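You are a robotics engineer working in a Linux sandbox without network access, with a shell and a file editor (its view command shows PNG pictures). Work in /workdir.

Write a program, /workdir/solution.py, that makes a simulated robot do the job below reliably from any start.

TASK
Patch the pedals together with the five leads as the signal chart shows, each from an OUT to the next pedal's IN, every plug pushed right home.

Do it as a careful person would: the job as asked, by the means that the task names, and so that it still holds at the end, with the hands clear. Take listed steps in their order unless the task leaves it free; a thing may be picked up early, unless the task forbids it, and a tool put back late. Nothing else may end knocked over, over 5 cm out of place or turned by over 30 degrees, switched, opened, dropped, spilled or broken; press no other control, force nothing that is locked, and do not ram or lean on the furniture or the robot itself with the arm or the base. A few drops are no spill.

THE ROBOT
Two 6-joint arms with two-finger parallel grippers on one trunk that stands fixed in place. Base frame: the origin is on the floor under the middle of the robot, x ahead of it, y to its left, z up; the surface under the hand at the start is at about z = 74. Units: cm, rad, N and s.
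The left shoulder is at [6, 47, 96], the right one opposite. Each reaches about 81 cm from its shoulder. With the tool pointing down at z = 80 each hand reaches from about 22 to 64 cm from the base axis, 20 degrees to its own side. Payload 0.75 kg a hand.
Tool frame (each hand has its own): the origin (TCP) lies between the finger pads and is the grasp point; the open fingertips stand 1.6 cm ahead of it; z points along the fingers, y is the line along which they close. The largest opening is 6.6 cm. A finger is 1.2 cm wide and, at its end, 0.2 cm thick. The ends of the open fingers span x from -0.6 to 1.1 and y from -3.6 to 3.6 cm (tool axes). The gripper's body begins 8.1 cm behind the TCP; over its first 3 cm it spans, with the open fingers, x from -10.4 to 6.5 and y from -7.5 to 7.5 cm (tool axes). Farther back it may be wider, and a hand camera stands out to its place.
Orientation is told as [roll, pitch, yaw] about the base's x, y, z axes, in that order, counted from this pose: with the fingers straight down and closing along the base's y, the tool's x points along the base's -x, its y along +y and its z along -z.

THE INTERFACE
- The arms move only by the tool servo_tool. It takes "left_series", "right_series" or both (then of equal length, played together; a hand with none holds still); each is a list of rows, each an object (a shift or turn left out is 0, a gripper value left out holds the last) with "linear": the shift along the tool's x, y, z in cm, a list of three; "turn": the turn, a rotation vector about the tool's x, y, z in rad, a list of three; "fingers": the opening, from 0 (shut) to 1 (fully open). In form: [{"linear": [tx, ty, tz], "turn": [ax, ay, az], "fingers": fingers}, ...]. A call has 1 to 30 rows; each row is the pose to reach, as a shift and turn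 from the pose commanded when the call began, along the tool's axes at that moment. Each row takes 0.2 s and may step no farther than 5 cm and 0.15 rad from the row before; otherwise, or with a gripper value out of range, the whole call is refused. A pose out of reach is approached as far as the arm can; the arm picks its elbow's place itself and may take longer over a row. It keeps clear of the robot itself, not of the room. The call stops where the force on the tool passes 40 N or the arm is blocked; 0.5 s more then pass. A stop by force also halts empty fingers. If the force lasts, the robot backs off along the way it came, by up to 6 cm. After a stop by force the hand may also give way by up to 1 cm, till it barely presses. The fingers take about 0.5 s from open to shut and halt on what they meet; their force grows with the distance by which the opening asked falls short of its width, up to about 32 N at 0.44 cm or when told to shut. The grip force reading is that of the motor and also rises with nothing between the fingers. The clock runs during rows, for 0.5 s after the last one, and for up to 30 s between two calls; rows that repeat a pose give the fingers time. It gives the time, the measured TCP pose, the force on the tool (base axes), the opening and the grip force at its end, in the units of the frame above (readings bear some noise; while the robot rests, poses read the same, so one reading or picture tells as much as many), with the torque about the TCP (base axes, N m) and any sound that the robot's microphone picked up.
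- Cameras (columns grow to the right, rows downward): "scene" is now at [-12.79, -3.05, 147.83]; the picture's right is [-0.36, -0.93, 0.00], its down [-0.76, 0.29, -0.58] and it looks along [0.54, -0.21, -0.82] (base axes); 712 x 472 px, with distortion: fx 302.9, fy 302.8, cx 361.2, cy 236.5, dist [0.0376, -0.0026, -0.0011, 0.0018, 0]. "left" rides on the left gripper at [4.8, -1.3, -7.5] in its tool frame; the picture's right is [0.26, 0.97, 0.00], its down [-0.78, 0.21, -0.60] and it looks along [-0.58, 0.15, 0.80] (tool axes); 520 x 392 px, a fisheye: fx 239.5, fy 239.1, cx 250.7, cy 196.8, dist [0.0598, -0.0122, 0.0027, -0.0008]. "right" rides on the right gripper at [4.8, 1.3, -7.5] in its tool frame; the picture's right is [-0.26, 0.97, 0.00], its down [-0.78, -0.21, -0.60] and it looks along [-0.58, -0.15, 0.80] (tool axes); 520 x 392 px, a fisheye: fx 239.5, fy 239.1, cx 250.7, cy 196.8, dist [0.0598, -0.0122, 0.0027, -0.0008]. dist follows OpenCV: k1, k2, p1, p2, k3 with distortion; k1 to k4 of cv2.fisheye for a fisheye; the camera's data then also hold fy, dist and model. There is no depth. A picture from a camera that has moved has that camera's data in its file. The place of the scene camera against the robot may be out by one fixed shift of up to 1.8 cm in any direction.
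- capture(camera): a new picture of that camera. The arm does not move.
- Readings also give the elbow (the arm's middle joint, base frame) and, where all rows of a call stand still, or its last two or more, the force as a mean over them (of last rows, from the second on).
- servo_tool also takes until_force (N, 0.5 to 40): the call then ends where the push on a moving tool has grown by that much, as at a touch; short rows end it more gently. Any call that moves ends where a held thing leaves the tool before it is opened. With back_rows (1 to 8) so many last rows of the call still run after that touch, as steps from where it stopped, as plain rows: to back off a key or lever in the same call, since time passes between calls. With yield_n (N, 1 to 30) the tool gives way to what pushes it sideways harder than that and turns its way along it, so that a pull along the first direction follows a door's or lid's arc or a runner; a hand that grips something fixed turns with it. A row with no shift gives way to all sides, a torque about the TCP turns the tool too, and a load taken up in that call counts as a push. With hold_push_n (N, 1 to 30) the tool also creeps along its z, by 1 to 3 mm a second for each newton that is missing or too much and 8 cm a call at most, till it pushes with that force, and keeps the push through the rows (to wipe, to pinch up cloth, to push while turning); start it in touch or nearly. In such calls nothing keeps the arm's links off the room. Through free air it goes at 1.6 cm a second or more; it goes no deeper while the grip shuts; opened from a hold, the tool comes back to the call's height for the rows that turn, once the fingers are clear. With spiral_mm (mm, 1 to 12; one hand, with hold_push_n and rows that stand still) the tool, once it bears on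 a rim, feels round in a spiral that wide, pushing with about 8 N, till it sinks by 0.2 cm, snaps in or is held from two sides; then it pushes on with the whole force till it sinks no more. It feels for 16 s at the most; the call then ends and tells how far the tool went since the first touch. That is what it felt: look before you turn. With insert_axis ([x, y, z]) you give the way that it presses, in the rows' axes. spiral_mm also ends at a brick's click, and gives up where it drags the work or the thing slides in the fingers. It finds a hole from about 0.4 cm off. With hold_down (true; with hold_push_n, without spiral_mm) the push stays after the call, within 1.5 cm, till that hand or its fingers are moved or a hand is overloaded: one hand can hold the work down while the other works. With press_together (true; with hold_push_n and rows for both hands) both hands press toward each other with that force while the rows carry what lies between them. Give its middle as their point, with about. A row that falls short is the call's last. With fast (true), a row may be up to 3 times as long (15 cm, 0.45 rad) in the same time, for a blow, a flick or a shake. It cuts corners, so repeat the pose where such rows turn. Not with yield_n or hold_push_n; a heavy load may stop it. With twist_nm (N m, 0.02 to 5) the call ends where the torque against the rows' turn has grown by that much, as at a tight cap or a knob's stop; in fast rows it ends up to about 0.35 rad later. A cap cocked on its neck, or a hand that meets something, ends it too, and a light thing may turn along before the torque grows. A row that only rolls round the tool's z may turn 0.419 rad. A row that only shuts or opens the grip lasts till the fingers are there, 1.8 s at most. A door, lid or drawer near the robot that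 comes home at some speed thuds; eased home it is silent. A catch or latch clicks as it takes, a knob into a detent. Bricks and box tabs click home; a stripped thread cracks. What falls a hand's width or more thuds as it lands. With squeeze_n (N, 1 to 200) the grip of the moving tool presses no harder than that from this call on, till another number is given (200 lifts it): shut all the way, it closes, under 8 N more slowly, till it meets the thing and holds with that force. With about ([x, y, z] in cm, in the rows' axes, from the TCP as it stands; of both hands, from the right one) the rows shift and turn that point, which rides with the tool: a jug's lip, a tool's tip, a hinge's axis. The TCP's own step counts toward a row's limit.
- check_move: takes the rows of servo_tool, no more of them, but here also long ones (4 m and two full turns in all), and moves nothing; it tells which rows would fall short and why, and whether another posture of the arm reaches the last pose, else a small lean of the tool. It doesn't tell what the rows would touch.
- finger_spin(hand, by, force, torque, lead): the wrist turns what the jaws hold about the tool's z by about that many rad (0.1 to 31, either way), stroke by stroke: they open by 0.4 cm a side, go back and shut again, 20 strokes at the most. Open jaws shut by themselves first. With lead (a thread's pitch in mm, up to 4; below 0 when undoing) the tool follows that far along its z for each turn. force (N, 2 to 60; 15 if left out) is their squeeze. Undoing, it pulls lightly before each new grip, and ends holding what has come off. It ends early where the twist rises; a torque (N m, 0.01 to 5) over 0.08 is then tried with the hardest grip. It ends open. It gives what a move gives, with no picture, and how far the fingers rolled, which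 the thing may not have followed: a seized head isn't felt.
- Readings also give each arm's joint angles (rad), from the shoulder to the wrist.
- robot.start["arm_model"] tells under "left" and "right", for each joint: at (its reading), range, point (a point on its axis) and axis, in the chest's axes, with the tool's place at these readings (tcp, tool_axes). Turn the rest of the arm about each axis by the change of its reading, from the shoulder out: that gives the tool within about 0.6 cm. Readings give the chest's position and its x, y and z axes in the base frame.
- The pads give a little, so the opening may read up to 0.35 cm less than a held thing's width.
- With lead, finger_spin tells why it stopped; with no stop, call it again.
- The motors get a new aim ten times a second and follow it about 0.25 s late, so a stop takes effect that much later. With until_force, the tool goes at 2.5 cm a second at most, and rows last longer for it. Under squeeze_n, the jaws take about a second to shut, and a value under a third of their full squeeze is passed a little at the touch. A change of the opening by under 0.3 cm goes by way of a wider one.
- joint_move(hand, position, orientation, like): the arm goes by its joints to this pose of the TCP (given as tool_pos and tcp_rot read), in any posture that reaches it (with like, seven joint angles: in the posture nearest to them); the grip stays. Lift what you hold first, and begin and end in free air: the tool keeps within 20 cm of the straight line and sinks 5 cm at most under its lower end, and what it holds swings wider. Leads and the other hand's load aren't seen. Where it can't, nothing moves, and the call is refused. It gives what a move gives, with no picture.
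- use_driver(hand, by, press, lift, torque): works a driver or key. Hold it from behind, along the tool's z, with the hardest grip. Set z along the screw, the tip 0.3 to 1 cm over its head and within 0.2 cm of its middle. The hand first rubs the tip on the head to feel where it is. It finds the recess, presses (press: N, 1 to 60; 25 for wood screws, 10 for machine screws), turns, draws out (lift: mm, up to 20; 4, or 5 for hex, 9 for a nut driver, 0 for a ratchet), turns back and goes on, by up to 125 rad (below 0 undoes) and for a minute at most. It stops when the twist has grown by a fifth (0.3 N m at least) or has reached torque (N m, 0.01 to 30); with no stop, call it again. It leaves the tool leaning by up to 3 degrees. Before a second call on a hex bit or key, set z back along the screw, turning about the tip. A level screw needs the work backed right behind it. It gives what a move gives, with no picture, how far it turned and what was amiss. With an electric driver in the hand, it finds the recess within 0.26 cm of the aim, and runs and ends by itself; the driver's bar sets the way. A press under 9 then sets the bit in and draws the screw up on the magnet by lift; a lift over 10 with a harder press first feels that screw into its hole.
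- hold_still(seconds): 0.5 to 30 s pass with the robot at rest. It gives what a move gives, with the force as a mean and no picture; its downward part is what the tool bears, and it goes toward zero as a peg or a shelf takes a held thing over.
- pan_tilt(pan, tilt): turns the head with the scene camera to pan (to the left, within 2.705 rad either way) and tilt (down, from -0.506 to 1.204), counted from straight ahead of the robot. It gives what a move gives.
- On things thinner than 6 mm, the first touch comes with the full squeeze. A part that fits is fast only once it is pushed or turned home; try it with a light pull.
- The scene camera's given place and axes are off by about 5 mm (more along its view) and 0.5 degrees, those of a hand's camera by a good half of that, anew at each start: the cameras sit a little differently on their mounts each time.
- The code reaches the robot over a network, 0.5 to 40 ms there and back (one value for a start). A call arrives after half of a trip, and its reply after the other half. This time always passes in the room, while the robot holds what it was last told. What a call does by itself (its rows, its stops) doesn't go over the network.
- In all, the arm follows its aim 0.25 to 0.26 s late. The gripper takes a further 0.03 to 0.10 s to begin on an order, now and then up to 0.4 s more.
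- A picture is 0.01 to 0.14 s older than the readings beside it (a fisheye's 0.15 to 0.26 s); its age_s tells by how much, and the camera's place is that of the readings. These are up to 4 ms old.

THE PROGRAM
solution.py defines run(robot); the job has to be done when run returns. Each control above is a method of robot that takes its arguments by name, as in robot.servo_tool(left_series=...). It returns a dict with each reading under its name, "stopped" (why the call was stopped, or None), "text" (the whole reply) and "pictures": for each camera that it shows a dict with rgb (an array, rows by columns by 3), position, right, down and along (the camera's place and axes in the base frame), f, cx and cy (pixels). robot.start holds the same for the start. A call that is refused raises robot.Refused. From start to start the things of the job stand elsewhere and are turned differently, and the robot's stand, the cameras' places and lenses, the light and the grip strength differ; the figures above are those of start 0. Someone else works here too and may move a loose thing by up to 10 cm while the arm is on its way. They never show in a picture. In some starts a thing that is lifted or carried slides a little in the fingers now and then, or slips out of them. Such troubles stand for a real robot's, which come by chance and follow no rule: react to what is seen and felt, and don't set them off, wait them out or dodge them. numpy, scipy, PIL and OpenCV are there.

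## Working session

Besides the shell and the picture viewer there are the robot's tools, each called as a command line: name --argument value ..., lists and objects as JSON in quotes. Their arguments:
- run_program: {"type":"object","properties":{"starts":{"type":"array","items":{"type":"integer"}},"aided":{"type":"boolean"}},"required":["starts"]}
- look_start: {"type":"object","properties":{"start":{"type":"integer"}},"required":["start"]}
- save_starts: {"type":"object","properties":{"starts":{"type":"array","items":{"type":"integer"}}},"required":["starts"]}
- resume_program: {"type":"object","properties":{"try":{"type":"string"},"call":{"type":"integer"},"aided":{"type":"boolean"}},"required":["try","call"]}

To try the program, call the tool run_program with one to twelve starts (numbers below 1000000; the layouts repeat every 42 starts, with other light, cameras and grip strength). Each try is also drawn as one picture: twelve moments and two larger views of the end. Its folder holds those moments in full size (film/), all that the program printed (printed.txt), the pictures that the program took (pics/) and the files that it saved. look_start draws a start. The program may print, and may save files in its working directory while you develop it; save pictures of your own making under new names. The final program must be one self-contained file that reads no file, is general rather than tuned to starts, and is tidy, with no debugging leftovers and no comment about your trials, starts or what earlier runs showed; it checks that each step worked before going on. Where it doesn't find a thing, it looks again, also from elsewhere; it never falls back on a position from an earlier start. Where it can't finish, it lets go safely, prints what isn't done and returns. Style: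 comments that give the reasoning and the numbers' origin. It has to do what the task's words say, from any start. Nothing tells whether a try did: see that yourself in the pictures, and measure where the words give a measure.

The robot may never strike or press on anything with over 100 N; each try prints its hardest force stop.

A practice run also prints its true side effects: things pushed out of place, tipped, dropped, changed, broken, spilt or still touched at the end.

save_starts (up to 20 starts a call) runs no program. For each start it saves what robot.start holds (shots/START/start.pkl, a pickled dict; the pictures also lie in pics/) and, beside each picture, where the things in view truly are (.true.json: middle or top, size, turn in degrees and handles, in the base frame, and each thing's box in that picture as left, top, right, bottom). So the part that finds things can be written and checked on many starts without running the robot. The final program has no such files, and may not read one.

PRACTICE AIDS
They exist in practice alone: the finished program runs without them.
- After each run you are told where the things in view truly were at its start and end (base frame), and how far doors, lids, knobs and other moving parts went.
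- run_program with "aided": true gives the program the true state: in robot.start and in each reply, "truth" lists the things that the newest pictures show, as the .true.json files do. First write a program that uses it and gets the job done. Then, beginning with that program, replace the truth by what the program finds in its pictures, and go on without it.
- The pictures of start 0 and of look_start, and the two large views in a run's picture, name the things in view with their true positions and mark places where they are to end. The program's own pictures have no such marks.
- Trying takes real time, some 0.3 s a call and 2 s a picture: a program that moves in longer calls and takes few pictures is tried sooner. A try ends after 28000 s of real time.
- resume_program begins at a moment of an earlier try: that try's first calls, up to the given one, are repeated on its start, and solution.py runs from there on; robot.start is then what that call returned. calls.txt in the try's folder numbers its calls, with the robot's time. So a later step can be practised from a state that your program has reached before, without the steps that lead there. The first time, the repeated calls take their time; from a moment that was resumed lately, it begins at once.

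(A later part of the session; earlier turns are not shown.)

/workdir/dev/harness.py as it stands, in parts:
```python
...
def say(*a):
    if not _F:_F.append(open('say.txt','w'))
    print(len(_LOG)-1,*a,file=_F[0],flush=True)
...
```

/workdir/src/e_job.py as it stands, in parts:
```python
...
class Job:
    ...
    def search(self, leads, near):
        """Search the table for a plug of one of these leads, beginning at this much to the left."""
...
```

```bash
cd /workdir && for s in 356 337; do grep -h "FAULT\|pull\|heard\|TROUBLE\|RESULT\|LAY\|NOT HOME\|seat" runs/033_start$s/say.txt | cut -c1-120; echo; done
```

```text
72 FAULT short 2.4024653169794252 False
76   seat 3 [-0.53 -0.09  0.    0.  ] 0.84 TRUE d 2.28 l 0.02 v -0.06 yaw 1 tilt 91
76 NOT HOME 3 2.4749999999999996
79 FAULT short 2.499843650257805 False
83   seat 3 [-0.5  -0.04 -0.02  0.  ] 0.84 TRUE d 2.28 l -0.04 v -0.06 yaw 0 tilt 91
83 NOT HOME 3 2.5
86 FAULT short 2.5500690456874335 False
90   seat 3 [-0.5  -0.08 -0.01  0.  ] 0.84 TRUE d 2.28 l -0.04 v -0.06 yaw 0 tilt 91
90 NOT HOME 3 2.5
94   pull 0 depth 2.51 [ 21. -14.  -9.] TRUE d 2.28 l -0.04 v -0.06 yaw 0 tilt 91
95   pull 2 depth 2.50 [ 22. -14. -11.] TRUE d 2.27 l 0.06 v -0.06 yaw 0 tilt 91
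96   pull 4 depth 2.33 [ 14.  -7. -10.] TRUE d 2.17 l -0.01 v 0.00 yaw -1 tilt 90
97   pull 4 depth 2.30 [ 23. -13.  -9.] TRUE d 2.07 l -0.01 v 0.00 yaw -1 tilt 90
98   pull 6 depth 1.53 [ 2.  1. -4.] TRUE d 1.28 l 0.02 v 0.00 yaw 0 tilt 90
99   pull 6 depth 0.78 [ 15. -10.  -1.] TRUE d 0.58 l -0.10 v 0.00 yaw 0 tilt 90
100   pull 6 depth -0.45 [ 13. -12.  -6.] TRUE d -0.62 l -0.15 v -0.54 yaw 0 tilt 89
104   seat 3 [-3.8  -0.6   0.06  0.  ] 0.41 TRUE d -0.93 l -2.10 v -3.47 yaw -21 tilt 83
104 TROUBLE the blue plug is not to be seen in FUZZ OUT
165      | heard: snap
170   seat 2 [ 0.18 -0.09 -0.01  0.  ] 0.78 TRUE d 3.15 l -0.01 v 0.06 yaw 0 tilt 89
170 RESULT blue 2
211      | heard: snap
211 FAULT short 3.0976884003173732 True
215   seat 5 [ 0.   -0.08 -0.02  0.  ] 0.82 TRUE d 3.00 l -0.03 v -0.06 yaw 0 tilt 91
215 RESULT blue 5
255      | heard: snap
260   seat 8 [ 0.15 -0.04 -0.01  0.  ] 0.81 TRUE d 2.81 l -0.00 v -0.06 yaw -1 tilt 91
260 RESULT green 8
292 FAULT short 1.8685279431142614 False
296   seat 11 [-1.25  0.14 -0.03  0.  ] 0.84 TRUE d 1.36 l 0.04 v -0.16 yaw -1 tilt 91
296 NOT HOME 11 1.75
299 FAULT short 1.699326628311872 False
303   seat 11 [-1.27  0.    0.01  0.  ] 0.84 TRUE d 1.36 l 0.06 v -0.16 yaw 1 tilt 91
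303 NOT HOME 11 1.725
306 FAULT short 1.699660783635115 False
310   seat 11 [-1.27  0.01  0.    0.  ] 0.84 TRUE d 1.36 l 0.06 v -0.22 yaw 1 tilt 92
310 NOT HOME 11 1.725
314   pull 0 depth 1.60 [16. 11. -8.] TRUE d 1.36 l 0.06 v -0.16 yaw 1 tilt 91
315   pull 2 depth 1.36 [12.  7. -8.] TRUE d 1.06 l -0.01 v -0.16 yaw 0 tilt 91
316   pull 2 depth 1.02 [11.  8. -7.] TRUE d 0.76 l -0.02 v -0.16 yaw 0 tilt 91
317   pull 2 depth 0.62 [13.  9. -6.] TRUE d 0.36 l -0.03 v -0.16 yaw 0 tilt 91
318   pull 2 depth 0.09 [11. 10. -7.] TRUE d -0.24 l -0.15 v -0.36 yaw 0 tilt 91
322   seat 11 [ 1.2  -0.6  -0.24  0.  ] 0.22 TRUE d 0.30 l 1.01 v -3.90 yaw -23 tilt 90
322 TROUBLE the green plug is not to be seen in ECHO OUT
362      | heard: snap
367   seat 11 [ 0.15  0.05 -0.01  0.  ] 0.79 TRUE d 2.76 l 0.05 v -0.06 yaw 0 tilt 91
367 RESULT green 11
409 FAULT short 2.51900691221244 False
413   seat 10 [-0.5   0.09 -0.01  0.  ] 0.83 TRUE d 2.03 l -0.03 v 0.00 yaw -1 tilt 90
413 NOT HOME 10 2.5
416 FAULT short 2.4748747335476335 False
420   seat 10 [-0.55 -0.04  0.01  0.  ] 0.82 TRUE d 2.03 l 0.03 v -0.06 yaw 0 tilt 91
420 NOT HOME 10 2.4499999999999997
423 FAULT short 2.474933979520543 False
427   seat 10 [-0.55 -0.05  0.01  0.  ] 0.83 TRUE d 2.04 l -0.07 v -0.06 yaw 0 tilt 91
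427 NOT HOME 10 2.45
431   pull 0 depth 2.47 [19. 13. -7.] TRUE d 2.04 l -0.07 v -0.16 yaw 0 tilt 91
432   pull 2 depth 2.45 [ 21.  14. -10.] TRUE d 2.04 l -0.07 v -0.06 yaw 0 tilt 91
433   pull 4 depth 2.37 [19.  9. -8.] TRUE d 1.94 l -0.08 v -0.06 yaw 0 tilt 91
434   pull 6 depth 1.80 [12.  6. -5.] TRUE d 1.33 l 0.00 v 0.00 yaw 0 tilt 90
435   pull 6 depth 1.04 [12.  9. -4.] TRUE d 0.63 l 0.02 v -0.16 yaw -1 tilt 91
436   pull 6 depth -0.12 [11. 11. -6.] TRUE d -0.57 l 0.14 v -0.50 yaw 0 tilt 90
440   seat 10 [ 1.6  -0.6  -0.08  0.  ] 0.06 TRUE d -0.41 l 1.24 v -3.59 yaw 0 tilt 85
440 TROUBLE the white plug is not to be seen in ECHO IN
490      | heard: snap
495   seat 10 [ 0.25  0.06 -0.01  0.  ] 0.81 TRUE d 2.83 l -0.01 v 0.00 yaw -1 tilt 90
495 RESULT white 10
534      | heard: snap
539   seat 7 [0.08 0.05 0.   0.  ] 0.82 TRUE d 2.92 l 0.07 v -0.06 yaw 0 tilt 91
539 RESULT white 7
583      | heard: snap
588   seat 3 [ 0.13 -0.12 -0.01  0.  ] 0.76 TRUE d 3.08 l -0.02 v -0.06 yaw 0 tilt 91
588 RESULT yellow 3
626      | heard: snap
632   seat 6 [ 0.13 -0.11 -0.04  0.  ] 0.7 TRUE d 2.99 l -0.03 v -0.06 yaw 0 tilt 91
632 RESULT yellow 6
669      | heard: snap | stopped in row 4 (left hand): the force on the tool passed its limit at 40 N (the readings are 
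674   seat 4 [ 0.1  -0.09 -0.01  0.  ] 0.69 TRUE d 2.97 l -0.02 v -0.06 yaw 0 tilt 91
674 RESULT red 4
712      | heard: snap
717   seat 1 [ 0.15 -0.13 -0.02  0.  ] 0.69 TRUE d 3.15 l 0.09 v -0.06 yaw 0 tilt 91
717 RESULT red 1
721   seat 1 [ 0.13 -0.11 -0.01  0.  ] 0.71 TRUE d 3.15 l 0.09 v -0.06 yaw 0 tilt 91
723   seat 2 [ 0.1  -0.06 -0.01  0.  ] 0.79 TRUE d 3.05 l 0.08 v 0.00 yaw 0 tilt 90
725   seat 3 [ 0.13 -0.09 -0.01  0.  ] 0.74 TRUE d 3.07 l 0.08 v 0.00 yaw 0 tilt 90
727   seat 4 [ 0.13 -0.1  -0.03  0.  ] 0.69 TRUE d 2.97 l 0.01 v -0.06 yaw -1 tilt 91
729   seat 5 [ 0.1  -0.13 -0.04  0.  ] 0.81 TRUE d 3.00 l 0.01 v 0.00 yaw -1 tilt 90
732   seat 6 [ 0.15 -0.08 -0.05  0.  ] 0.68 TRUE d 2.99 l 0.01 v 0.00 yaw -1 tilt 90
734   seat 7 [ 0.15 -0.05  0.01  0.  ] 0.83 TRUE d 2.92 l 0.13 v -0.06 yaw 1 tilt 91
736   seat 8 [ 0.2  -0.06  0.01  0.  ] 0.8 TRUE d 2.91 l 0.06 v 0.00 yaw 0 tilt 90
738   seat 10 [ 0.28  0.04 -0.01  0.  ] 0.8 TRUE d 2.83 l 0.09 v 0.00 yaw -1 tilt 90
740   seat 11 [ 0.25  0.04 -0.01  0.  ] 0.78 TRUE d 2.76 l 0.09 v 0.00 yaw -1 tilt 90

78 FAULT short 2.748652948658302 False
82   seat 7 [-0.35  0.03  0.01  0.  ] 0.85 TRUE d 2.52 l 0.05 v -0.06 yaw 0 tilt 91
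82 NOT HOME 7 2.65
85 FAULT short 2.72486679632844 False
89   seat 7 [-0.32  0.09 -0.01  0.  ] 0.85 TRUE d 2.52 l -0.01 v -0.06 yaw -1 tilt 91
89 NOT HOME 7 2.675
92 FAULT short 2.6999878150914696 False
96   seat 7 [-0.37  0.    0.03  0.  ] 0.85 TRUE d 2.52 l 0.05 v -0.06 yaw 0 tilt 91
96 NOT HOME 7 2.625
100   pull 0 depth 2.63 [ 12. -14.  -6.] TRUE d 2.52 l 0.05 v -0.22 yaw 0 tilt 92
101   pull 2 depth 2.61 [ 18. -20.  -7.] TRUE d 2.52 l 0.05 v -0.16 yaw 0 tilt 91
102   pull 4 depth 2.59 [ 21. -20.  -8.] TRUE d 2.52 l -0.01 v -0.06 yaw -1 tilt 91
103   pull 6 depth 2.55 [ 17. -12.  -8.] TRUE d 2.41 l 0.09 v -0.06 yaw -1 tilt 91
104   pull 8 depth 2.48 [ 20. -13.  -7.] TRUE d 2.32 l -0.02 v -0.06 yaw -1 tilt 91
105   pull 10 depth 1.53 [ 15. -13.  -3.] TRUE d 1.42 l 0.01 v -0.16 yaw 0 tilt 91
106   pull 10 depth -0.43 [  9. -14.  -4.] TRUE d -0.56 l -0.56 v -0.42 yaw 0 tilt 92
110   seat 7 [1.6 0.1 0.  0. ] 0.04 TRUE d -1.22 l -5.61 v -3.41 yaw -19 tilt 82
110 TROUBLE the white plug is not to be seen in DRIVE OUT
151      | heard: snap
156   seat 6 [ 0.05 -0.04  0.01  0.  ] 0.77 TRUE d 2.99 l 0.07 v -0.06 yaw 0 tilt 91
156 RESULT yellow 6
194 FAULT short 2.9551787445422573 False
198   seat 3 [-0.1  -0.06  0.02  0.  ] 0.8 TRUE d 2.78 l -0.03 v -0.06 yaw 0 tilt 91
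198 NOT HOME 3 2.9000000000000004
201 FAULT short 2.8498621971594154 False
205   seat 3 [-0.1  -0.08  0.02  0.  ] 0.79 TRUE d 2.78 l -0.03 v -0.06 yaw 0 tilt 91
205 RESULT yellow 3
225      | heard: thud
251      | heard: snap
256   seat 5 [ 0.08 -0.01  0.01  0.  ] 0.82 TRUE d 3.00 l -0.03 v -0.06 yaw 0 tilt 91
256 RESULT blue 5
285 FAULT short 1.8912932725108484 False
289   seat 2 [-1.08 -0.03  0.01  0.  ] 0.87 TRUE d 1.85 l 0.04 v 0.00 yaw 0 tilt 90
289 NOT HOME 2 1.9249999999999998
292 FAULT short 2.000135660440633 False
296   seat 2 [-1.1  -0.01  0.01  0.  ] 0.87 TRUE d 1.85 l 0.04 v 0.00 yaw 0 tilt 90
296 NOT HOME 2 1.9
299 FAULT short 1.9501214497909398 False
303   seat 2 [-1.1   0.    0.01  0.  ] 0.87 TRUE d 1.85 l 0.04 v 0.00 yaw 0 tilt 90
303 NOT HOME 2 1.9
307   pull 0 depth 1.89 [ 16.  -7. -10.] TRUE d 1.85 l 0.04 v -0.16 yaw 0 tilt 91
308   pull 2 depth 1.62 [ 12.  -6. -10.] TRUE d 1.55 l 0.09 v -0.16 yaw 1 tilt 91
309   pull 2 depth 1.25 [12. -9. -8.] TRUE d 1.15 l 0.02 v -0.06 yaw 0 tilt 91
310   pull 2 depth 0.84 [12. -6. -7.] TRUE d 0.75 l 0.00 v -0.16 yaw 0 tilt 91
311   pull 2 depth 0.32 [10. -7. -8.] TRUE d 0.25 l 0.15 v -0.10 yaw 1 tilt 90
315   seat 2 [-3.3  -0.6   0.24  0.  ] 0.64 TRUE d 0.14 l 1.62 v -3.90 yaw 24 tilt 90
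315 TROUBLE the blue plug is not to be seen in FUZZ IN
330 LAY DOWN blue [36.1  28.09 74.65  0.82]
332 TROUBLE the left arm was stopped: stopped in row 3 (left hand): the held thing left the tool; the commanded pose is 
347 LAY DOWN blue [36.1  28.05 74.65  0.82]
350 TROUBLE the blue plug lay awkwardly
387      | heard: snap
392   seat 2 [ 0.13 -0.04  0.02  0.  ] 0.82 TRUE d 3.05 l -0.02 v 0.00 yaw 0 tilt 90
392 RESULT blue 2
429 FAULT short 2.6333386610586684 False
433   seat 4 [-0.4   0.01  0.01  0.  ] 0.77 TRUE d 2.57 l 0.06 v -0.06 yaw 0 tilt 91
433 NOT HOME 4 2.6
436 FAULT short 2.675150252918269 False
440   seat 4 [-0.37  0.05 -0.01  0.  ] 0.77 TRUE d 2.57 l 0.06 v -0.06 yaw 0 tilt 91
440 NOT HOME 4 2.625
443 FAULT short 2.6750735095916522 False
447   seat 4 [-0.35 -0.01  0.01  0.  ] 0.77 TRUE d 2.57 l 0.06 v -0.06 yaw 0 tilt 91
447 NOT HOME 4 2.65
451   pull 0 depth 2.65 [ 17. -12.  -9.] TRUE d 2.57 l 0.00 v -0.06 yaw -1 tilt 91
452   pull 2 depth 2.64 [ 18. -10. -10.] TRUE d 2.57 l 0.06 v -0.06 yaw 0 tilt 91
453   pull 4 depth 2.39 [15. -5. -9.] TRUE d 2.27 l -0.01 v -0.06 yaw -1 tilt 91
454   pull 4 depth 2.31 [16. -6. -9.] TRUE d 2.27 l -0.01 v 0.00 yaw -1 tilt 90
455   pull 6 depth 2.27 [18. -6. -7.] TRUE d 2.17 l 0.05 v 0.00 yaw 0 tilt 90
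456   pull 8 depth 1.65 [13. -6. -5.] TRUE d 1.57 l 0.09 v -0.06 yaw 1 tilt 91
457   pull 8 depth 0.86 [12. -8. -1.] TRUE d 0.77 l 0.06 v -0.16 yaw 1 tilt 91
458   pull 8 depth -0.48 [ 10. -10.  -6.] TRUE d -0.62 l -0.15 v -0.50 yaw 0 tilt 90
462   seat 4 [-3.8   0.1   0.04  0.  ] 0.49 TRUE d -0.35 l 0.18 v -3.78 yaw -3 tilt 88
462 TROUBLE the red plug is not to be seen in CHORUS IN
500      | heard: snap
505   seat 4 [0.05 0.   0.01 0.  ] 0.74 TRUE d 3.07 l 0.08 v -0.06 yaw 0 tilt 91
505 RESULT red 4
545      | heard: snap
550   seat 1 [ 0.13 -0.1   0.    0.  ] 0.77 TRUE d 3.16 l -0.01 v -0.06 yaw 0 tilt 91
550 RESULT red 1
600      | heard: snap
606   seat 10 [ 0.18 -0.05  0.01  0.  ] 0.81 TRUE d 2.84 l 0.02 v 0.06 yaw 1 tilt 89
606 RESULT white 10
646      | heard: snap
651   seat 7 [ 0.1  -0.03  0.02  0.  ] 0.82 TRUE d 2.92 l -0.09 v -0.06 yaw -1 tilt 91
651 RESULT white 7
695      | heard: snap
700   seat 8 [ 0.13  0.04 -0.01  0.  ] 0.79 TRUE d 2.91 l 0.00 v -0.06 yaw -1 tilt 91
700 RESULT green 8
740      | heard: snap
745   seat 11 [ 0.08  0.01 -0.03  0.  ] 0.77 TRUE d 2.86 l -0.01 v -0.06 yaw -1 tilt 91
745 RESULT green 11
749   seat 1 [ 0.15 -0.11 -0.01  0.  ] 0.76 TRUE d 3.06 l -0.01 v 0.00 yaw 0 tilt 90
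751   seat 2 [0.13 0.03 0.01 0.  ] 0.83 TRUE d 3.05 l -0.02 v 0.00 yaw 0 tilt 90
753   seat 3 [-0.03 -0.01  0.04  0.  ] 0.75 TRUE d 2.77 l 0.07 v 0.00 yaw 0 tilt 90
755   seat 4 [ 0.15  0.06 -0.01  0.  ] 0.73 TRUE d 2.97 l 0.01 v 0.00 yaw -1 tilt 90
757   seat 5 [ 0.1   0.03 -0.02  0.  ] 0.81 TRUE d 3.00 l 0.07 v 0.00 yaw 0 tilt 90
759   seat 6 [ 0.13  0.01 -0.02  0.  ] 0.76 TRUE d 2.89 l 0.01 v 0.00 yaw -1 tilt 90
761   seat 7 [0.1  0.01 0.02 0.  ] 0.82 TRUE d 2.92 l -0.03 v -0.06 yaw 0 tilt 91
764   seat 8 [ 0.13 -0.01  0.    0.  ] 0.78 TRUE d 2.91 l 0.06 v -0.06 yaw 0 tilt 91
766   seat 10 [ 0.13  0.   -0.01  0.  ] 0.81 TRUE d 2.83 l -0.01 v 0.00 yaw -1 tilt 90
768   seat 11 [ 0.1   0.01 -0.03  0.  ] 0.76 TRUE d 2.86 l -0.01 v -0.06 yaw -1 tilt 91
```

```bash
cd /workdir && python3 - <<'E'
import glob,re,numpy as np
V=[];
for f in sorted(glob.glob('runs/02[5-9]*/say.txt')+glob.glob('runs/03[012]*/say.txt')):
    L=open(f).read().split('\n')
    for l in L:
        m=re.search(r'seat (\d+) \[\s*(\S+)\s+(\S+).*\] (\S+)',l)
        if m: V.append((float(m[2]),float(m[4]),f[5:17],l[:60]))
    n=sum('heard: snap' in l or 'snap' in l and 'heard' in l for l in L);r=sum('RESULT' in l for l in L)
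    if n!=r: print(f,n,r)
d=np.array([v[0] for v in V]);print(len(d),np.percentile(d,[0,.5,1,2,5,25,50,75,95,100]))
for v in sorted(V)[:45]: print(v)
E
grep -h "pull\|pop" runs/030*/say.txt | cut -c1-70 | head -60
```

```text
runs/026_start295/say.txt 10 9
1208 [-2.     -0.75   -0.4686 -0.2     0.03    0.1     0.13    0.15    0.2
  0.3   ]
(-2.0, 0.74, '030_start327', '448   seat 10 [-2.    0.6  -0.04  0.  ] 0.74 TRUE d 0.70 l 0')
(-1.27, 0.81, '028_start297', '721   seat 1 [-1.27 -0.15  0.01  0.  ] 0.81 TRUE d 1.53 l -0')
(-1.2, 0.76, '028_start301', '627   seat 2 [-1.2  -0.14  0.02  0.  ] 0.76 TRUE d 1.80 l -0')
(-1.17, 0.79, '028_start305', '717   seat 4 [-1.17  0.08 -0.03  0.  ] 0.79 TRUE d 1.79 l 0.')
(-0.93, 0.82, '026_start295', '322   seat 5 [-0.93  0.    0.01  0.  ] 0.82 TRUE d 2.00 l 0.')
(-0.88, 0.63, '027_start330', '547   seat 4 [-0.88 -0.06 -0.01  0.  ] 0.63 TRUE d 2.07 l 0.')
(-0.75, 0.85, '028_start303', '604   seat 8 [-0.75 -0.03  0.01  0.  ] 0.85 TRUE d 2.01 l -0')
(-0.75, 0.87, '028_start303', '626   seat 10 [-0.75  0.06 -0.02  0.  ] 0.87 TRUE d 2.07 l 0')
(-0.6, 0.82, '026_start295', '616   seat 8 [-0.6  -0.03  0.01  0.  ] 0.82 TRUE d 2.22 l -0')
(-0.55, 0.77, '028_start306', '1009   seat 4 [-0.55 -0.06  0.    0.  ] 0.77 TRUE d 2.30 l -')
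(-0.55, 0.81, '028_start297', '427   seat 10 [-0.55 -0.04  0.01  0.  ] 0.81 TRUE d 2.33 l 0')
(-0.5, 0.77, '028_start306', '902   seat 4 [-0.5  -0.06  0.01  0.  ] 0.77 TRUE d 2.30 l -0')
(-0.47, 0.71, '028_start299', '646   seat 4 [-0.47 -0.04 -0.01  0.  ] 0.71 TRUE d 2.31 l -0')
(-0.45, 0.77, '028_start306', '793   seat 4 [-0.45 -0.01 -0.01  0.  ] 0.77 TRUE d 2.40 l 0.')
(-0.45, 0.82, '028_start305', '741   seat 8 [-0.45  0.08  0.01  0.  ] 0.82 TRUE d 2.51 l 0.')
(-0.42, 0.72, '028_start297', '703   seat 4 [-0.42 -0.04 -0.05  0.  ] 0.72 TRUE d 2.29 l -0')
(-0.42, 0.83, '028_start301', '657   seat 7 [-0.42 -0.03  0.01  0.  ] 0.83 TRUE d 2.31 l 0.')
(-0.3, 0.69, '031_start347', '210   seat 1 [-0.3  -0.05  0.01  0.  ] 0.69 TRUE ')
(-0.27, 0.78, '031_start347', '507   seat 11 [-0.27  0.   -0.01  0.  ] 0.78 TRUE ')
(-0.27, 0.84, '028_start299', '673   seat 8 [-0.27 -0.01  0.01  0.  ] 0.84 TRUE d 2.59 l -0')
(-0.2, 0.72, '028_start297', '633   seat 1 [-0.2  -0.04 -0.03  0.  ] 0.72 TRUE d 2.67 l 0.')
(-0.2, 0.81, '031_start356', '142   seat 6 [-0.2  -0.06 -0.01  0.  ] 0.81 TRUE ')
(-0.2, 0.81, '031_start356', '159   seat 6 [-0.2  -0.08 -0.01  0.  ] 0.81 TRUE ')
(-0.2, 0.81, '031_start356', '176   seat 6 [-0.2  -0.05 -0.01  0.  ] 0.81 TRUE ')
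(-0.2, 0.81, '031_start356', '193   seat 6 [-0.2  -0.06 -0.01  0.  ] 0.81 TRUE ')
(-0.2, 0.82, '031_start356', '125   seat 6 [-0.2  -0.08 -0.01  0.  ] 0.82 TRUE ')
(-0.12, 0.72, '028_start303', '572   seat 5 [-0.12  0.   -0.02  0.  ] 0.72 TRUE d 2.65 l -0')
(-0.12, 0.76, '025_start265', '452   seat 8 [-0.12 -0.05 -0.04  0.  ] 0.76 TRUE ')
(-0.12, 0.79, '028_start305', '659   seat 8 [-0.12  0.08  0.01  0.  ] 0.79 TRUE d 2.81 l -0')
(-0.12, 0.8, '028_start305', '655   seat 8 [-0.12  0.09  0.01  0.  ] 0.8 TRUE d 2.81 l -0.')
(-0.08, 0.66, '030_start305', '657   seat 1 [-0.08 -0.09 -0.01  0.  ] 0.66 TRUE d 2.63 l 0.')
(-0.08, 0.73, '030_start297', '747   seat 1 [-0.08 -0.05 -0.02  0.  ] 0.73 TRUE d 2.53 l -0')
(-0.08, 0.8, '028_start305', '645   seat 8 [-0.08  0.15 -0.01  0.  ] 0.8 TRUE d 2.81 l 0.0')
(-0.08, 0.83, '031_start337', '125   seat 10 [-0.08  0.   -0.01  0.  ] 0.83 TRUE ')
(-0.05, 0.65, '027_start331', '331   seat 5 [-0.05 -0.19 -0.06  0.  ] 0.65 TRUE d 2.90 l -0')
(-0.05, 0.79, '025_start276', '464   seat 11 [-0.05  0.01 -0.02  0.  ] 0.79 TRUE ')
(-0.05, 0.8, '031_start342', '506   seat 7 [-0.05 -0.04  0.01  0.  ] 0.8 TRUE ')
(-0.03, 0.77, '031_start361', '420   seat 5 [-0.03 -0.08 -0.01  0.  ] 0.77 TRUE ')
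(-0.03, 0.81, '025_start282', '73   seat 8 [-0.03  0.03 -0.01  0.  ] 0.81 TRUE ')
(0.0, 0.74, '031_start369', '126   seat 5 [ 0.   -0.01 -0.03  0.  ] 0.74 TRUE ')
(0.0, 0.77, '030_start305', '91   seat 6 [ 0.    0.01 -0.01  0.  ] 0.77 TRUE d 3.04 l -0.')
(0.0, 0.78, '027_start331', '172   seat 3 [ 0.   -0.14 -0.01  0.  ] 0.78 TRUE d 2.90 l 0.')
(0.0, 0.8, '027_start325', '78   seat 7 [ 0.    0.01 -0.01  0.  ] 0.8 TRUE d 3.01 l -0.0')
(0.0, 0.8, '031_start338', '312   seat 11 [ 0.    0.08 -0.02  0.  ] 0.8 TRUE ')
(0.0, 0.81, '025_start281', '112   seat 6 [ 0.   -0.09 -0.01  0.  ] 0.81 TRUE ')
198   pull 0 depth 3.03 [16. 20. -9.] TRUE d 2.91 l 0.00 v -0.06 yaw -
199   pull 2 depth 3.04 [19. 22. -9.] TRUE d 2.91 l 0.00 v -0.06 yaw -
200   pull 4 depth 3.01 [19. 18. -8.] TRUE d 2.91 l 0.06 v -0.06 yaw 0
201   pull 6 depth 2.92 [ 19.  16. -10.] TRUE d 2.81 l 0.06 v -0.06 ya
202   pull 8 depth 2.63 [21. 17. -9.] TRUE d 2.51 l 0.05 v -0.06 yaw 0
203   pull 8 depth 2.36 [22. 19. -8.] TRUE d 2.21 l -0.02 v -0.06 yaw 
204   pull 8 depth 1.65 [15. 13. -6.] TRUE d 1.51 l 0.05 v 0.00 yaw -1
205      | heard: pop
205   pull 8 depth 0.60 [13. 14. -3.] TRUE d 0.40 l 0.05 v 0.00 yaw -2
587   pull 0 depth 3.13 [ 18. -13. -10.] TRUE d 2.97 l 0.08 v -0.06 ya
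588   pull 2 depth 3.12 [ 20. -14. -12.] TRUE d 2.97 l 0.01 v -0.06 ya
589   pull 4 depth 2.92 [ 14.  -7. -10.] TRUE d 2.87 l 0.01 v -0.06 ya
590   pull 4 depth 2.87 [ 21. -11. -11.] TRUE d 2.77 l 0.01 v -0.06 ya
591   pull 6 depth 2.68 [ 22. -13.  -9.] TRUE d 2.57 l 0.00 v -0.06 ya
592   pull 6 depth 2.39 [ 22. -14.  -8.] TRUE d 2.27 l -0.01 v 0.00 ya
593   pull 6 depth 2.19 [ 22. -12.  -7.] TRUE d 2.07 l -0.02 v 0.00 ya
594   pull 6 depth 1.67 [13. -8. -5.] TRUE d 1.57 l 0.03 v 0.00 yaw 0 
595      | heard: pop
595   pull 6 depth 1.00 [12. -8. -4.] TRUE d 0.87 l 0.00 v 0.00 yaw 0 
199   pull 0 depth 3.18 [18. 17. -9.] TRUE d 3.01 l -0.01 v -0.06 yaw 
200   pull 2 depth 3.17 [18. 14. -8.] TRUE d 3.01 l 0.05 v -0.06 yaw 1
201   pull 4 depth 3.12 [ 17.   8. -10.] TRUE d 2.91 l 0.05 v -0.06 ya
202   pull 6 depth 3.04 [22. 14. -8.] TRUE d 2.81 l 0.04 v -0.06 yaw 1
203   pull 8 depth 2.68 [23. 16. -6.] TRUE d 2.51 l 0.04 v 0.00 yaw 1 
204   pull 8 depth 2.34 [23. 16. -5.] TRUE d 2.21 l 0.03 v 0.00 yaw 1 
205   pull 8 depth 1.61 [10.  4. -5.] TRUE d 1.41 l -0.04 v -0.16 yaw 
206      | heard: pop
206   pull 8 depth 0.67 [14. 11. -3.] TRUE d 0.51 l 0.04 v -0.22 yaw 0
640   pull 0 depth 3.52 [ 16. -13.  -8.] TRUE d 3.00 l 0.00 v -0.06 ya
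641   pull 2 depth 3.47 [ 17. -11.  -9.] TRUE d 2.90 l 0.00 v -0.06 ya
642   pull 4 depth 3.31 [ 20. -12.  -6.] TRUE d 2.80 l 0.00 v -0.06 ya
643   pull 4 depth 3.12 [ 20. -12.  -7.] TRUE d 2.60 l 0.00 v -0.06 ya
644   pull 4 depth 2.96 [ 20. -12.  -7.] TRUE d 2.40 l 0.00 v -0.06 ya
645   pull 4 depth 2.81 [ 21. -12.  -7.] TRUE d 2.30 l 0.00 v -0.06 ya
646   pull 4 depth 2.71 [ 20. -12.  -7.] TRUE d 2.20 l 0.00 v -0.06 ya
647   pull 6 depth 2.17 [13. -6. -4.] TRUE d 1.60 l 0.00 v -0.06 yaw 0
648      | heard: pop
648   pull 6 depth 1.34 [10. -8. -4.] TRUE d 0.80 l -0.04 v -0.22 yaw 
409   pull 0 depth 3.04 [ 22. -11.  -7.] TRUE d 3.12 l 0.03 v -0.16 ya
410   pull 2 depth 3.01 [ 18.  -6. -10.] TRUE d 3.12 l -0.03 v -0.06 y
411   pull 4 depth 2.93 [16. -5. -8.] TRUE d 3.02 l -0.03 v -0.06 yaw 
412   pull 6 depth 2.70 [ 24. -12.  -6.] TRUE d 2.72 l -0.02 v -0.06 y
413   pull 6 depth 2.42 [ 25. -11.  -5.] TRUE d 2.52 l -0.01 v -0.06 y
414   pull 6 depth 2.15 [ 24. -11.  -5.] TRUE d 2.22 l 0.00 v -0.06 ya
415   pull 6 depth 1.65 [14. -8. -4.] TRUE d 1.71 l -0.02 v 0.00 yaw 0
416      | heard: pop
416   pull 6 depth 0.90 [14. -7. -1.] TRUE d 0.91 l 0.01 v -0.10 yaw 0
601   pull 0 depth 3.10 [ 19. -12.  -9.] TRUE d 3.01 l -0.02 v -0.06 y
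602   pull 2 depth 3.07 [ 20. -11. -10.] TRUE d 2.91 l -0.08 v -0.06 y
603   pull 4 depth 2.90 [ 26. -15.  -9.] TRUE d 2.81 l -0.08 v -0.06 y
604   pull 4 depth 2.83 [ 25. -14.  -8.] TRUE d 2.71 l -0.08 v -0.06 y
605   pull 6 depth 2.44 [ 25. -13.  -6.] TRUE d 2.31 l -0.07 v 0.00 ya
606   pull 6 depth 1.79 [16. -8. -5.] TRUE d 1.61 l -0.06 v 0.00 yaw 0
607      | heard: pop
607   pull 6 depth 0.91 [14. -9. -3.] TRUE d 0.81 l -0.09 v 0.00 yaw 1
730   pull 0 depth 3.17 [ 15. -10.  -3.] TRUE d 2.91 l -0.08 v -0.06 y
731   pull 2 depth 3.16 [ 20. -12.  -3.] TRUE d 2.91 l -0.08 v -0.06 y
732   pull 4 depth 3.11 [12. -4. -5.] TRUE d 2.91 l -0.15 v -0.06 yaw 
733   pull 6 depth 3.05 [21. -9. -3.] TRUE d 2.91 l -0.08 v -0.06 yaw 
734   pull 8 depth 2.76 [ 24. -13.  -3.] TRUE d 2.61 l -0.14 v -0.06 y
```

```bash
cd /workdir && g(){ awk -v a=$2 -v b=$3 '$1>=a && $1<=b' runs/$1/say.txt | grep -v " to \[" | cut -c1-135; echo; }; g 031_start347 198 232; g 031_start347 496 530; g 025_start265 440 453; grep " seat 8" runs/025_start265/say.txt; g 031_start337 115 126; grep " seat 10" runs/031_start337/say.txt
```

```text
198   push 0 depth 1.74 off [-0.01 -0.17] rot [ 0.3  0.5 -0.1] [-16.   1.   2.] TRUE 
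199   push 0 depth 1.91 off [-0.  -0.2] rot [ 0.3  0.6 -0.1] [-18.   1.   3.] TRUE 
200   push 0 depth 2.00 off [ 0.   -0.22] rot [ 0.2  0.8 -0.1] [-21.   1.   5.] TRUE 
201   push 2 depth 2.04 off [-0.01 -0.22] rot [ 0.1  0.8 -0.1] [-16.   2.   6.] TRUE 
202   push 4 depth 2.10 off [-0.01 -0.2 ] rot [ 0.1  0.8 -0.1] [-21.   2.   4.] TRUE 
203   push 6 depth 2.17 off [-0.01 -0.24] rot [ 0.1  0.7 -0.1] [-26.   3.   3.] TRUE 
204   push 8 depth 2.69 off [-0.01 -0.06] rot [ 0.  -0.2 -0.2] [-24.   4.   1.] TRUE 
205   push 8 depth 3.31 off [ 0.1  -0.06] rot [ 0.  -0.6 -0.3] [-25.   4.  -1.] TRUE 
206   push 8 depth 3.92 off [ 0.2  -0.09] rot [ 0.2 -0.5 -0.3] [-25.   4.  -0.] TRUE 
208 choose [(0.3, 'left', array([11., -0.]))]
210   rings [0, 3] [1, 2] moved [ 0.58  0.11  0.   -0.02]
210   rings [0, 3] [1, 2] moved [-0.02  0.04  0.   -0.  ]
210   seat 1 [-0.3  -0.05  0.01  0.  ] 0.69 TRUE 
210 NOT HOME 1 2.7
213   held 1.13 [ 0.08  0.01 -0.02  0.  ] 0.63 None
214   push 0 depth 2.81 off [-0.01 -0.13] rot [ 0.2  1.3 -0.3] [-18.   2.  11.] TRUE 
215   push 2 depth 2.87 off [-0.03 -0.14] rot [ 0.2  1.1 -0.3] [-14.   1.   9.] TRUE 
216   push 4 depth 2.95 off [-0.03 -0.14] rot [ 0.   0.9 -0.3] [-18.   2.   7.] TRUE 
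217   push 6 depth 3.13 off [-0.04 -0.15] rot [-0.1  0.4 -0.3] [-22.   3.   5.] TRUE 
218      | heard: snap
218   push 6 depth 3.28 off [-0.02 -0.15] rot [-0.1  0.2 -0.3] [-27.   5.   6.] TRUE 
219   push 6 depth 3.33 off [-0.01 -0.14] rot [-0.1  0.2 -0.3] [-20.   2.   5.] TRUE 
223   rings [0, 3] [1, 2] moved [ 0.02  0.06  0.   -0.  ]
223   seat 1 [ 0.13 -0.09  0.    0.  ] 0.73 TRUE 
223 RESULT red 1
225 board 0.93 [ 1.12  0.23  0.   -0.04] None
225   seen blue [36.18 10.35 74.65  0.21] 1.01
225   seen blue [35.1  15.4  74.65  0.19] 1.0
225   seen white [33.32  4.04 74.65 -0.61] 0.98
225   seen white [29.99 -0.48 74.65 -0.56] 0.98
225   seen green [ 34.68 -11.39  74.65  -0.56] 0.97
225   seen green [ 31.85 -15.72  74.65  -0.56] 0.97
227 CROSS ('blue', 'white') [('white', array([18. ,  7.5])), ('white', array([26.7,  8.4])), ('white', array([20.4, 12.7])), ('white', 
228 plan white 0 7 HOIST snag [0, 0, 0]
228 choose [(0.0, 'left', array([18.,  0., -0.]))]
230   hover [33.2   3.71 74.65 -0.61] 0.83

496   push 4 depth 1.59 off [ 0.1  -0.05] rot [-0.2  0.6  0.1] [-15.  -9.   3.] TRUE 
497   push 6 depth 2.04 off [ 0.05 -0.05] rot [-0.1 -0.   0.5] [-10.  -6.  -0.] TRUE 
498   push 6 depth 2.23 off [ 0.08 -0.03] rot [-0.3  0.1  0.2] [-19. -12.   2.] TRUE 
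499   push 6 depth 2.28 off [ 0.11 -0.  ] rot [-0.3  0.3  0.1] [-22. -15.   3.] TRUE 
500   push 8 depth 2.38 off [ 0.11 -0.04] rot [-0.   0.5 -0.1] [-15.  -4.   4.] TRUE 
501   push 10 depth 2.49 off [ 0.07 -0.02] rot [-0.2  0.3  0.3] [-23. -12.   2.] TRUE 
502   push 12 depth 3.12 off [0.   0.03] rot [-0.1 -0.3  0.2] [-20.  -8.   1.] TRUE 
503   push 12 depth 3.83 off [-0.06  0.04] rot [-0.1 -0.6  0.3] [-24. -14.   1.] TRUE 
505 choose [(0.2, 'right', array([18.,  0.]))]
507   rings [9] [8, 10, 11] moved [ 0.79 -0.26  0.    0.  ]
507   rings [9] [8, 10, 11] moved [0.02 0.01 0.   0.  ]
507   seat 11 [-0.27  0.   -0.01  0.  ] 0.78 TRUE 
507 NOT HOME 11 2.725
510   held 1.22 [ 0.08 -0.01  0.01  0.  ] 0.5 None
511   push 0 depth 2.81 off [ 0.14 -0.02] rot [-0.2  0.6 -0. ] [-13. -12.   6.] TRUE 
512   push 2 depth 2.82 off [ 0.17 -0.03] rot [-0.1  0.6 -0.1] [-10.  -5.   5.] TRUE 
513   push 4 depth 2.82 off [ 0.18 -0.04] rot [-0.1  0.6 -0.2] [-14.  -8.   5.] TRUE 
514   push 6 depth 2.83 off [ 0.18 -0.05] rot [-0.   0.6 -0.2] [-12.  -2.   6.] TRUE 
515   push 8 depth 2.96 off [ 0.15 -0.05] rot [-0.1  0.3 -0. ] [-16.  -6.   4.] TRUE 
516   push 10 depth 3.11 off [ 0.13 -0.05] rot [-0.2  0.4  0.4] [-20. -12.   2.] TRUE 
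517      | heard: snap
517   push 10 depth 3.33 off [ 0.14 -0.05] rot [-0.1  0.3  0.2] [-22. -13.   3.] TRUE 
518   push 10 depth 3.37 off [ 0.14 -0.05] rot [0.  0.2 0.2] [-19.  -9.   3.] TRUE 
522   rings [9] [8, 10, 11] moved [-0.07 -0.01  0.    0.  ]
522   seat 11 [ 0.2   0.06 -0.02  0.  ] 0.75 TRUE 
522 RESULT green 11
524 board 0.93 [ 1.81 -0.04  0.   -0.01] None
524 choose [(0.2, 'left', array([18., -0.]))]
526   rings [0] [1, 2, 3] moved [-0.05 -0.08  0.   -0.  ]
526   seat 1 [ 0.15 -0.09  0.01  0.  ] 0.71 TRUE 
526 choose [(0.0, 'left', array([18., -0.]))]
528   rings [0] [1, 2, 3, 4, 5] moved [ 0.05  0.09  0.   -0.  ]
528   seat 2 [ 0.15 -0.05  0.02  0.  ] 0.76 TRUE 
528 choose [(0.0, 'left', array([18., -0.]))]
530   rings [] [2, 3, 4, 5] moved [-0.02  0.05  0.    0.  ]
530   seat 3 [ 0.15 -0.05  0.01  0.  ] 0.82 TRUE 
530 choose [(0.0, 'left', array([18., -0.]))]

440   push 6 depth 1.72 off [ 0.1 -0.1] rot [-0.2  0.6 -0.2] [-24. -14.   4.] TRUE 
441   push 8 depth 1.82 off [ 0.13 -0.11] rot [-0.2  0.6 -0.1] [-24. -12.   6.] TRUE 
442   push 10 depth 1.92 off [ 0.15 -0.1 ] rot [ 0.   0.4 -0.3] [-21.  -7.   7.] TRUE 
443      | stopped in row 4 (right hand): the force on the tool passed its limit at 40 N (the readings are from after the stop); the co
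443   push 12 depth 1.97 off [ 0.12 -0.1 ] rot [ 0.   0.4 -0.3] [-4. -3.  2.] TRUE 
444      | stopped in row 4 (right hand): the force on the tool passed its limit at 40 N (the readings are from after the stop); the co
444   push 14 depth 2.21 off [ 0.12 -0.1 ] rot [ 0.   0.2 -0.4] [ 0. -1.  2.] TRUE 
445      | stopped in row 4 (right hand): the force on the tool passed its limit at 40 N (the readings are from after the stop); the co
445   push 14 depth 2.86 off [0.07 0.06] rot [ 0.1 -0.3 -1. ] [-3. -4.  2.] TRUE 
446      | stopped in row 4 (right hand): the force on the tool passed its limit at 40 N (the readings are from after the stop); the co
446   push 14 depth 3.07 off [0.08 0.08] rot [-0.1  0.1 -1.5] [8. 5. 4.] TRUE 
447      | stopped in row 4 (right hand): the force on the tool passed its limit at 40 N (the readings are from after the stop); the co
447   push 14 depth 3.22 off [0.06 0.09] rot [ 0.  -0.  -1.4] [-3. -3.  0.] TRUE 
448      | stopped in row 4 (right hand): the force on the tool passed its limit at 40 N (the readings are from after the stop); the co
448   push 14 depth 3.54 off [0.08 0.11] rot [-0.4 -0.1 -1.5] [10.  6.  4.] TRUE 
450 choose [(0.0, 'right', array([18.,  0.]))]
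452   rings [9, 11] [6, 7, 8, 10] moved [ 0.48 -0.06  0.    0.01]
452   rings [9, 11] [6, 7, 8, 10] moved [-0.02 -0.03  0.    0.  ]
452   seat 8 [-0.12 -0.05 -0.04  0.  ] 0.76 TRUE 
452 NOT HOME 8 2.8750000000000004

452   seat 8 [-0.12 -0.05 -0.04  0.  ] 0.76 TRUE 
466   seat 8 [ 0.13 -0.04 -0.02  0.  ] 0.78 TRUE 
542   seat 8 [ 0.15 -0.09 -0.01  0.  ] 0.77 TRUE 
115   push 6 depth 2.26 off [-0.06 -0.13] rot [ 0.1  0.6 -0.4] [-20. -18.   2.] TRUE 
116   push 6 depth 2.31 off [-0.04 -0.18] rot [-0.   0.7 -0.6] [-17. -10.   5.] TRUE 
117   push 8 depth 2.40 off [-0.03 -0.21] rot [-0.1  0.6 -0.3] [-26. -18.   4.] TRUE 
118   push 10 depth 2.47 off [-0.05 -0.22] rot [-0.2  0.7 -0.4] [-26. -17.   2.] TRUE 
119   push 12 depth 2.66 off [-0.07 -0.21] rot [-0.   0.4 -0.5] [-24. -13.   2.] TRUE 
120   push 12 depth 3.04 off [-0.12 -0.23] rot [-0.   0.4 -0.4] [-28. -20.   0.] TRUE 
121   push 12 depth 3.50 off [-0.13 -0.27] rot [ 0.   0.2 -0.5] [-29. -20.   2.] TRUE 
123 choose [(0.0, 'right', array([18.,  0.]))]
125   rings [8, 9, 11] [10] moved [ 0.12 -0.02  0.    0.  ]
125   seat 10 [-0.08  0.   -0.01  0.  ] 0.83 TRUE 
125 NOT HOME 10 2.925

125   seat 10 [-0.08  0.   -0.01  0.  ] 0.83 TRUE 
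138   seat 10 [ 0.05  0.03 -0.02  0.  ] 0.82 TRUE 
524   seat 10 [ 0.05  0.   -0.01  0.  ] 0.82 TRUE 
```

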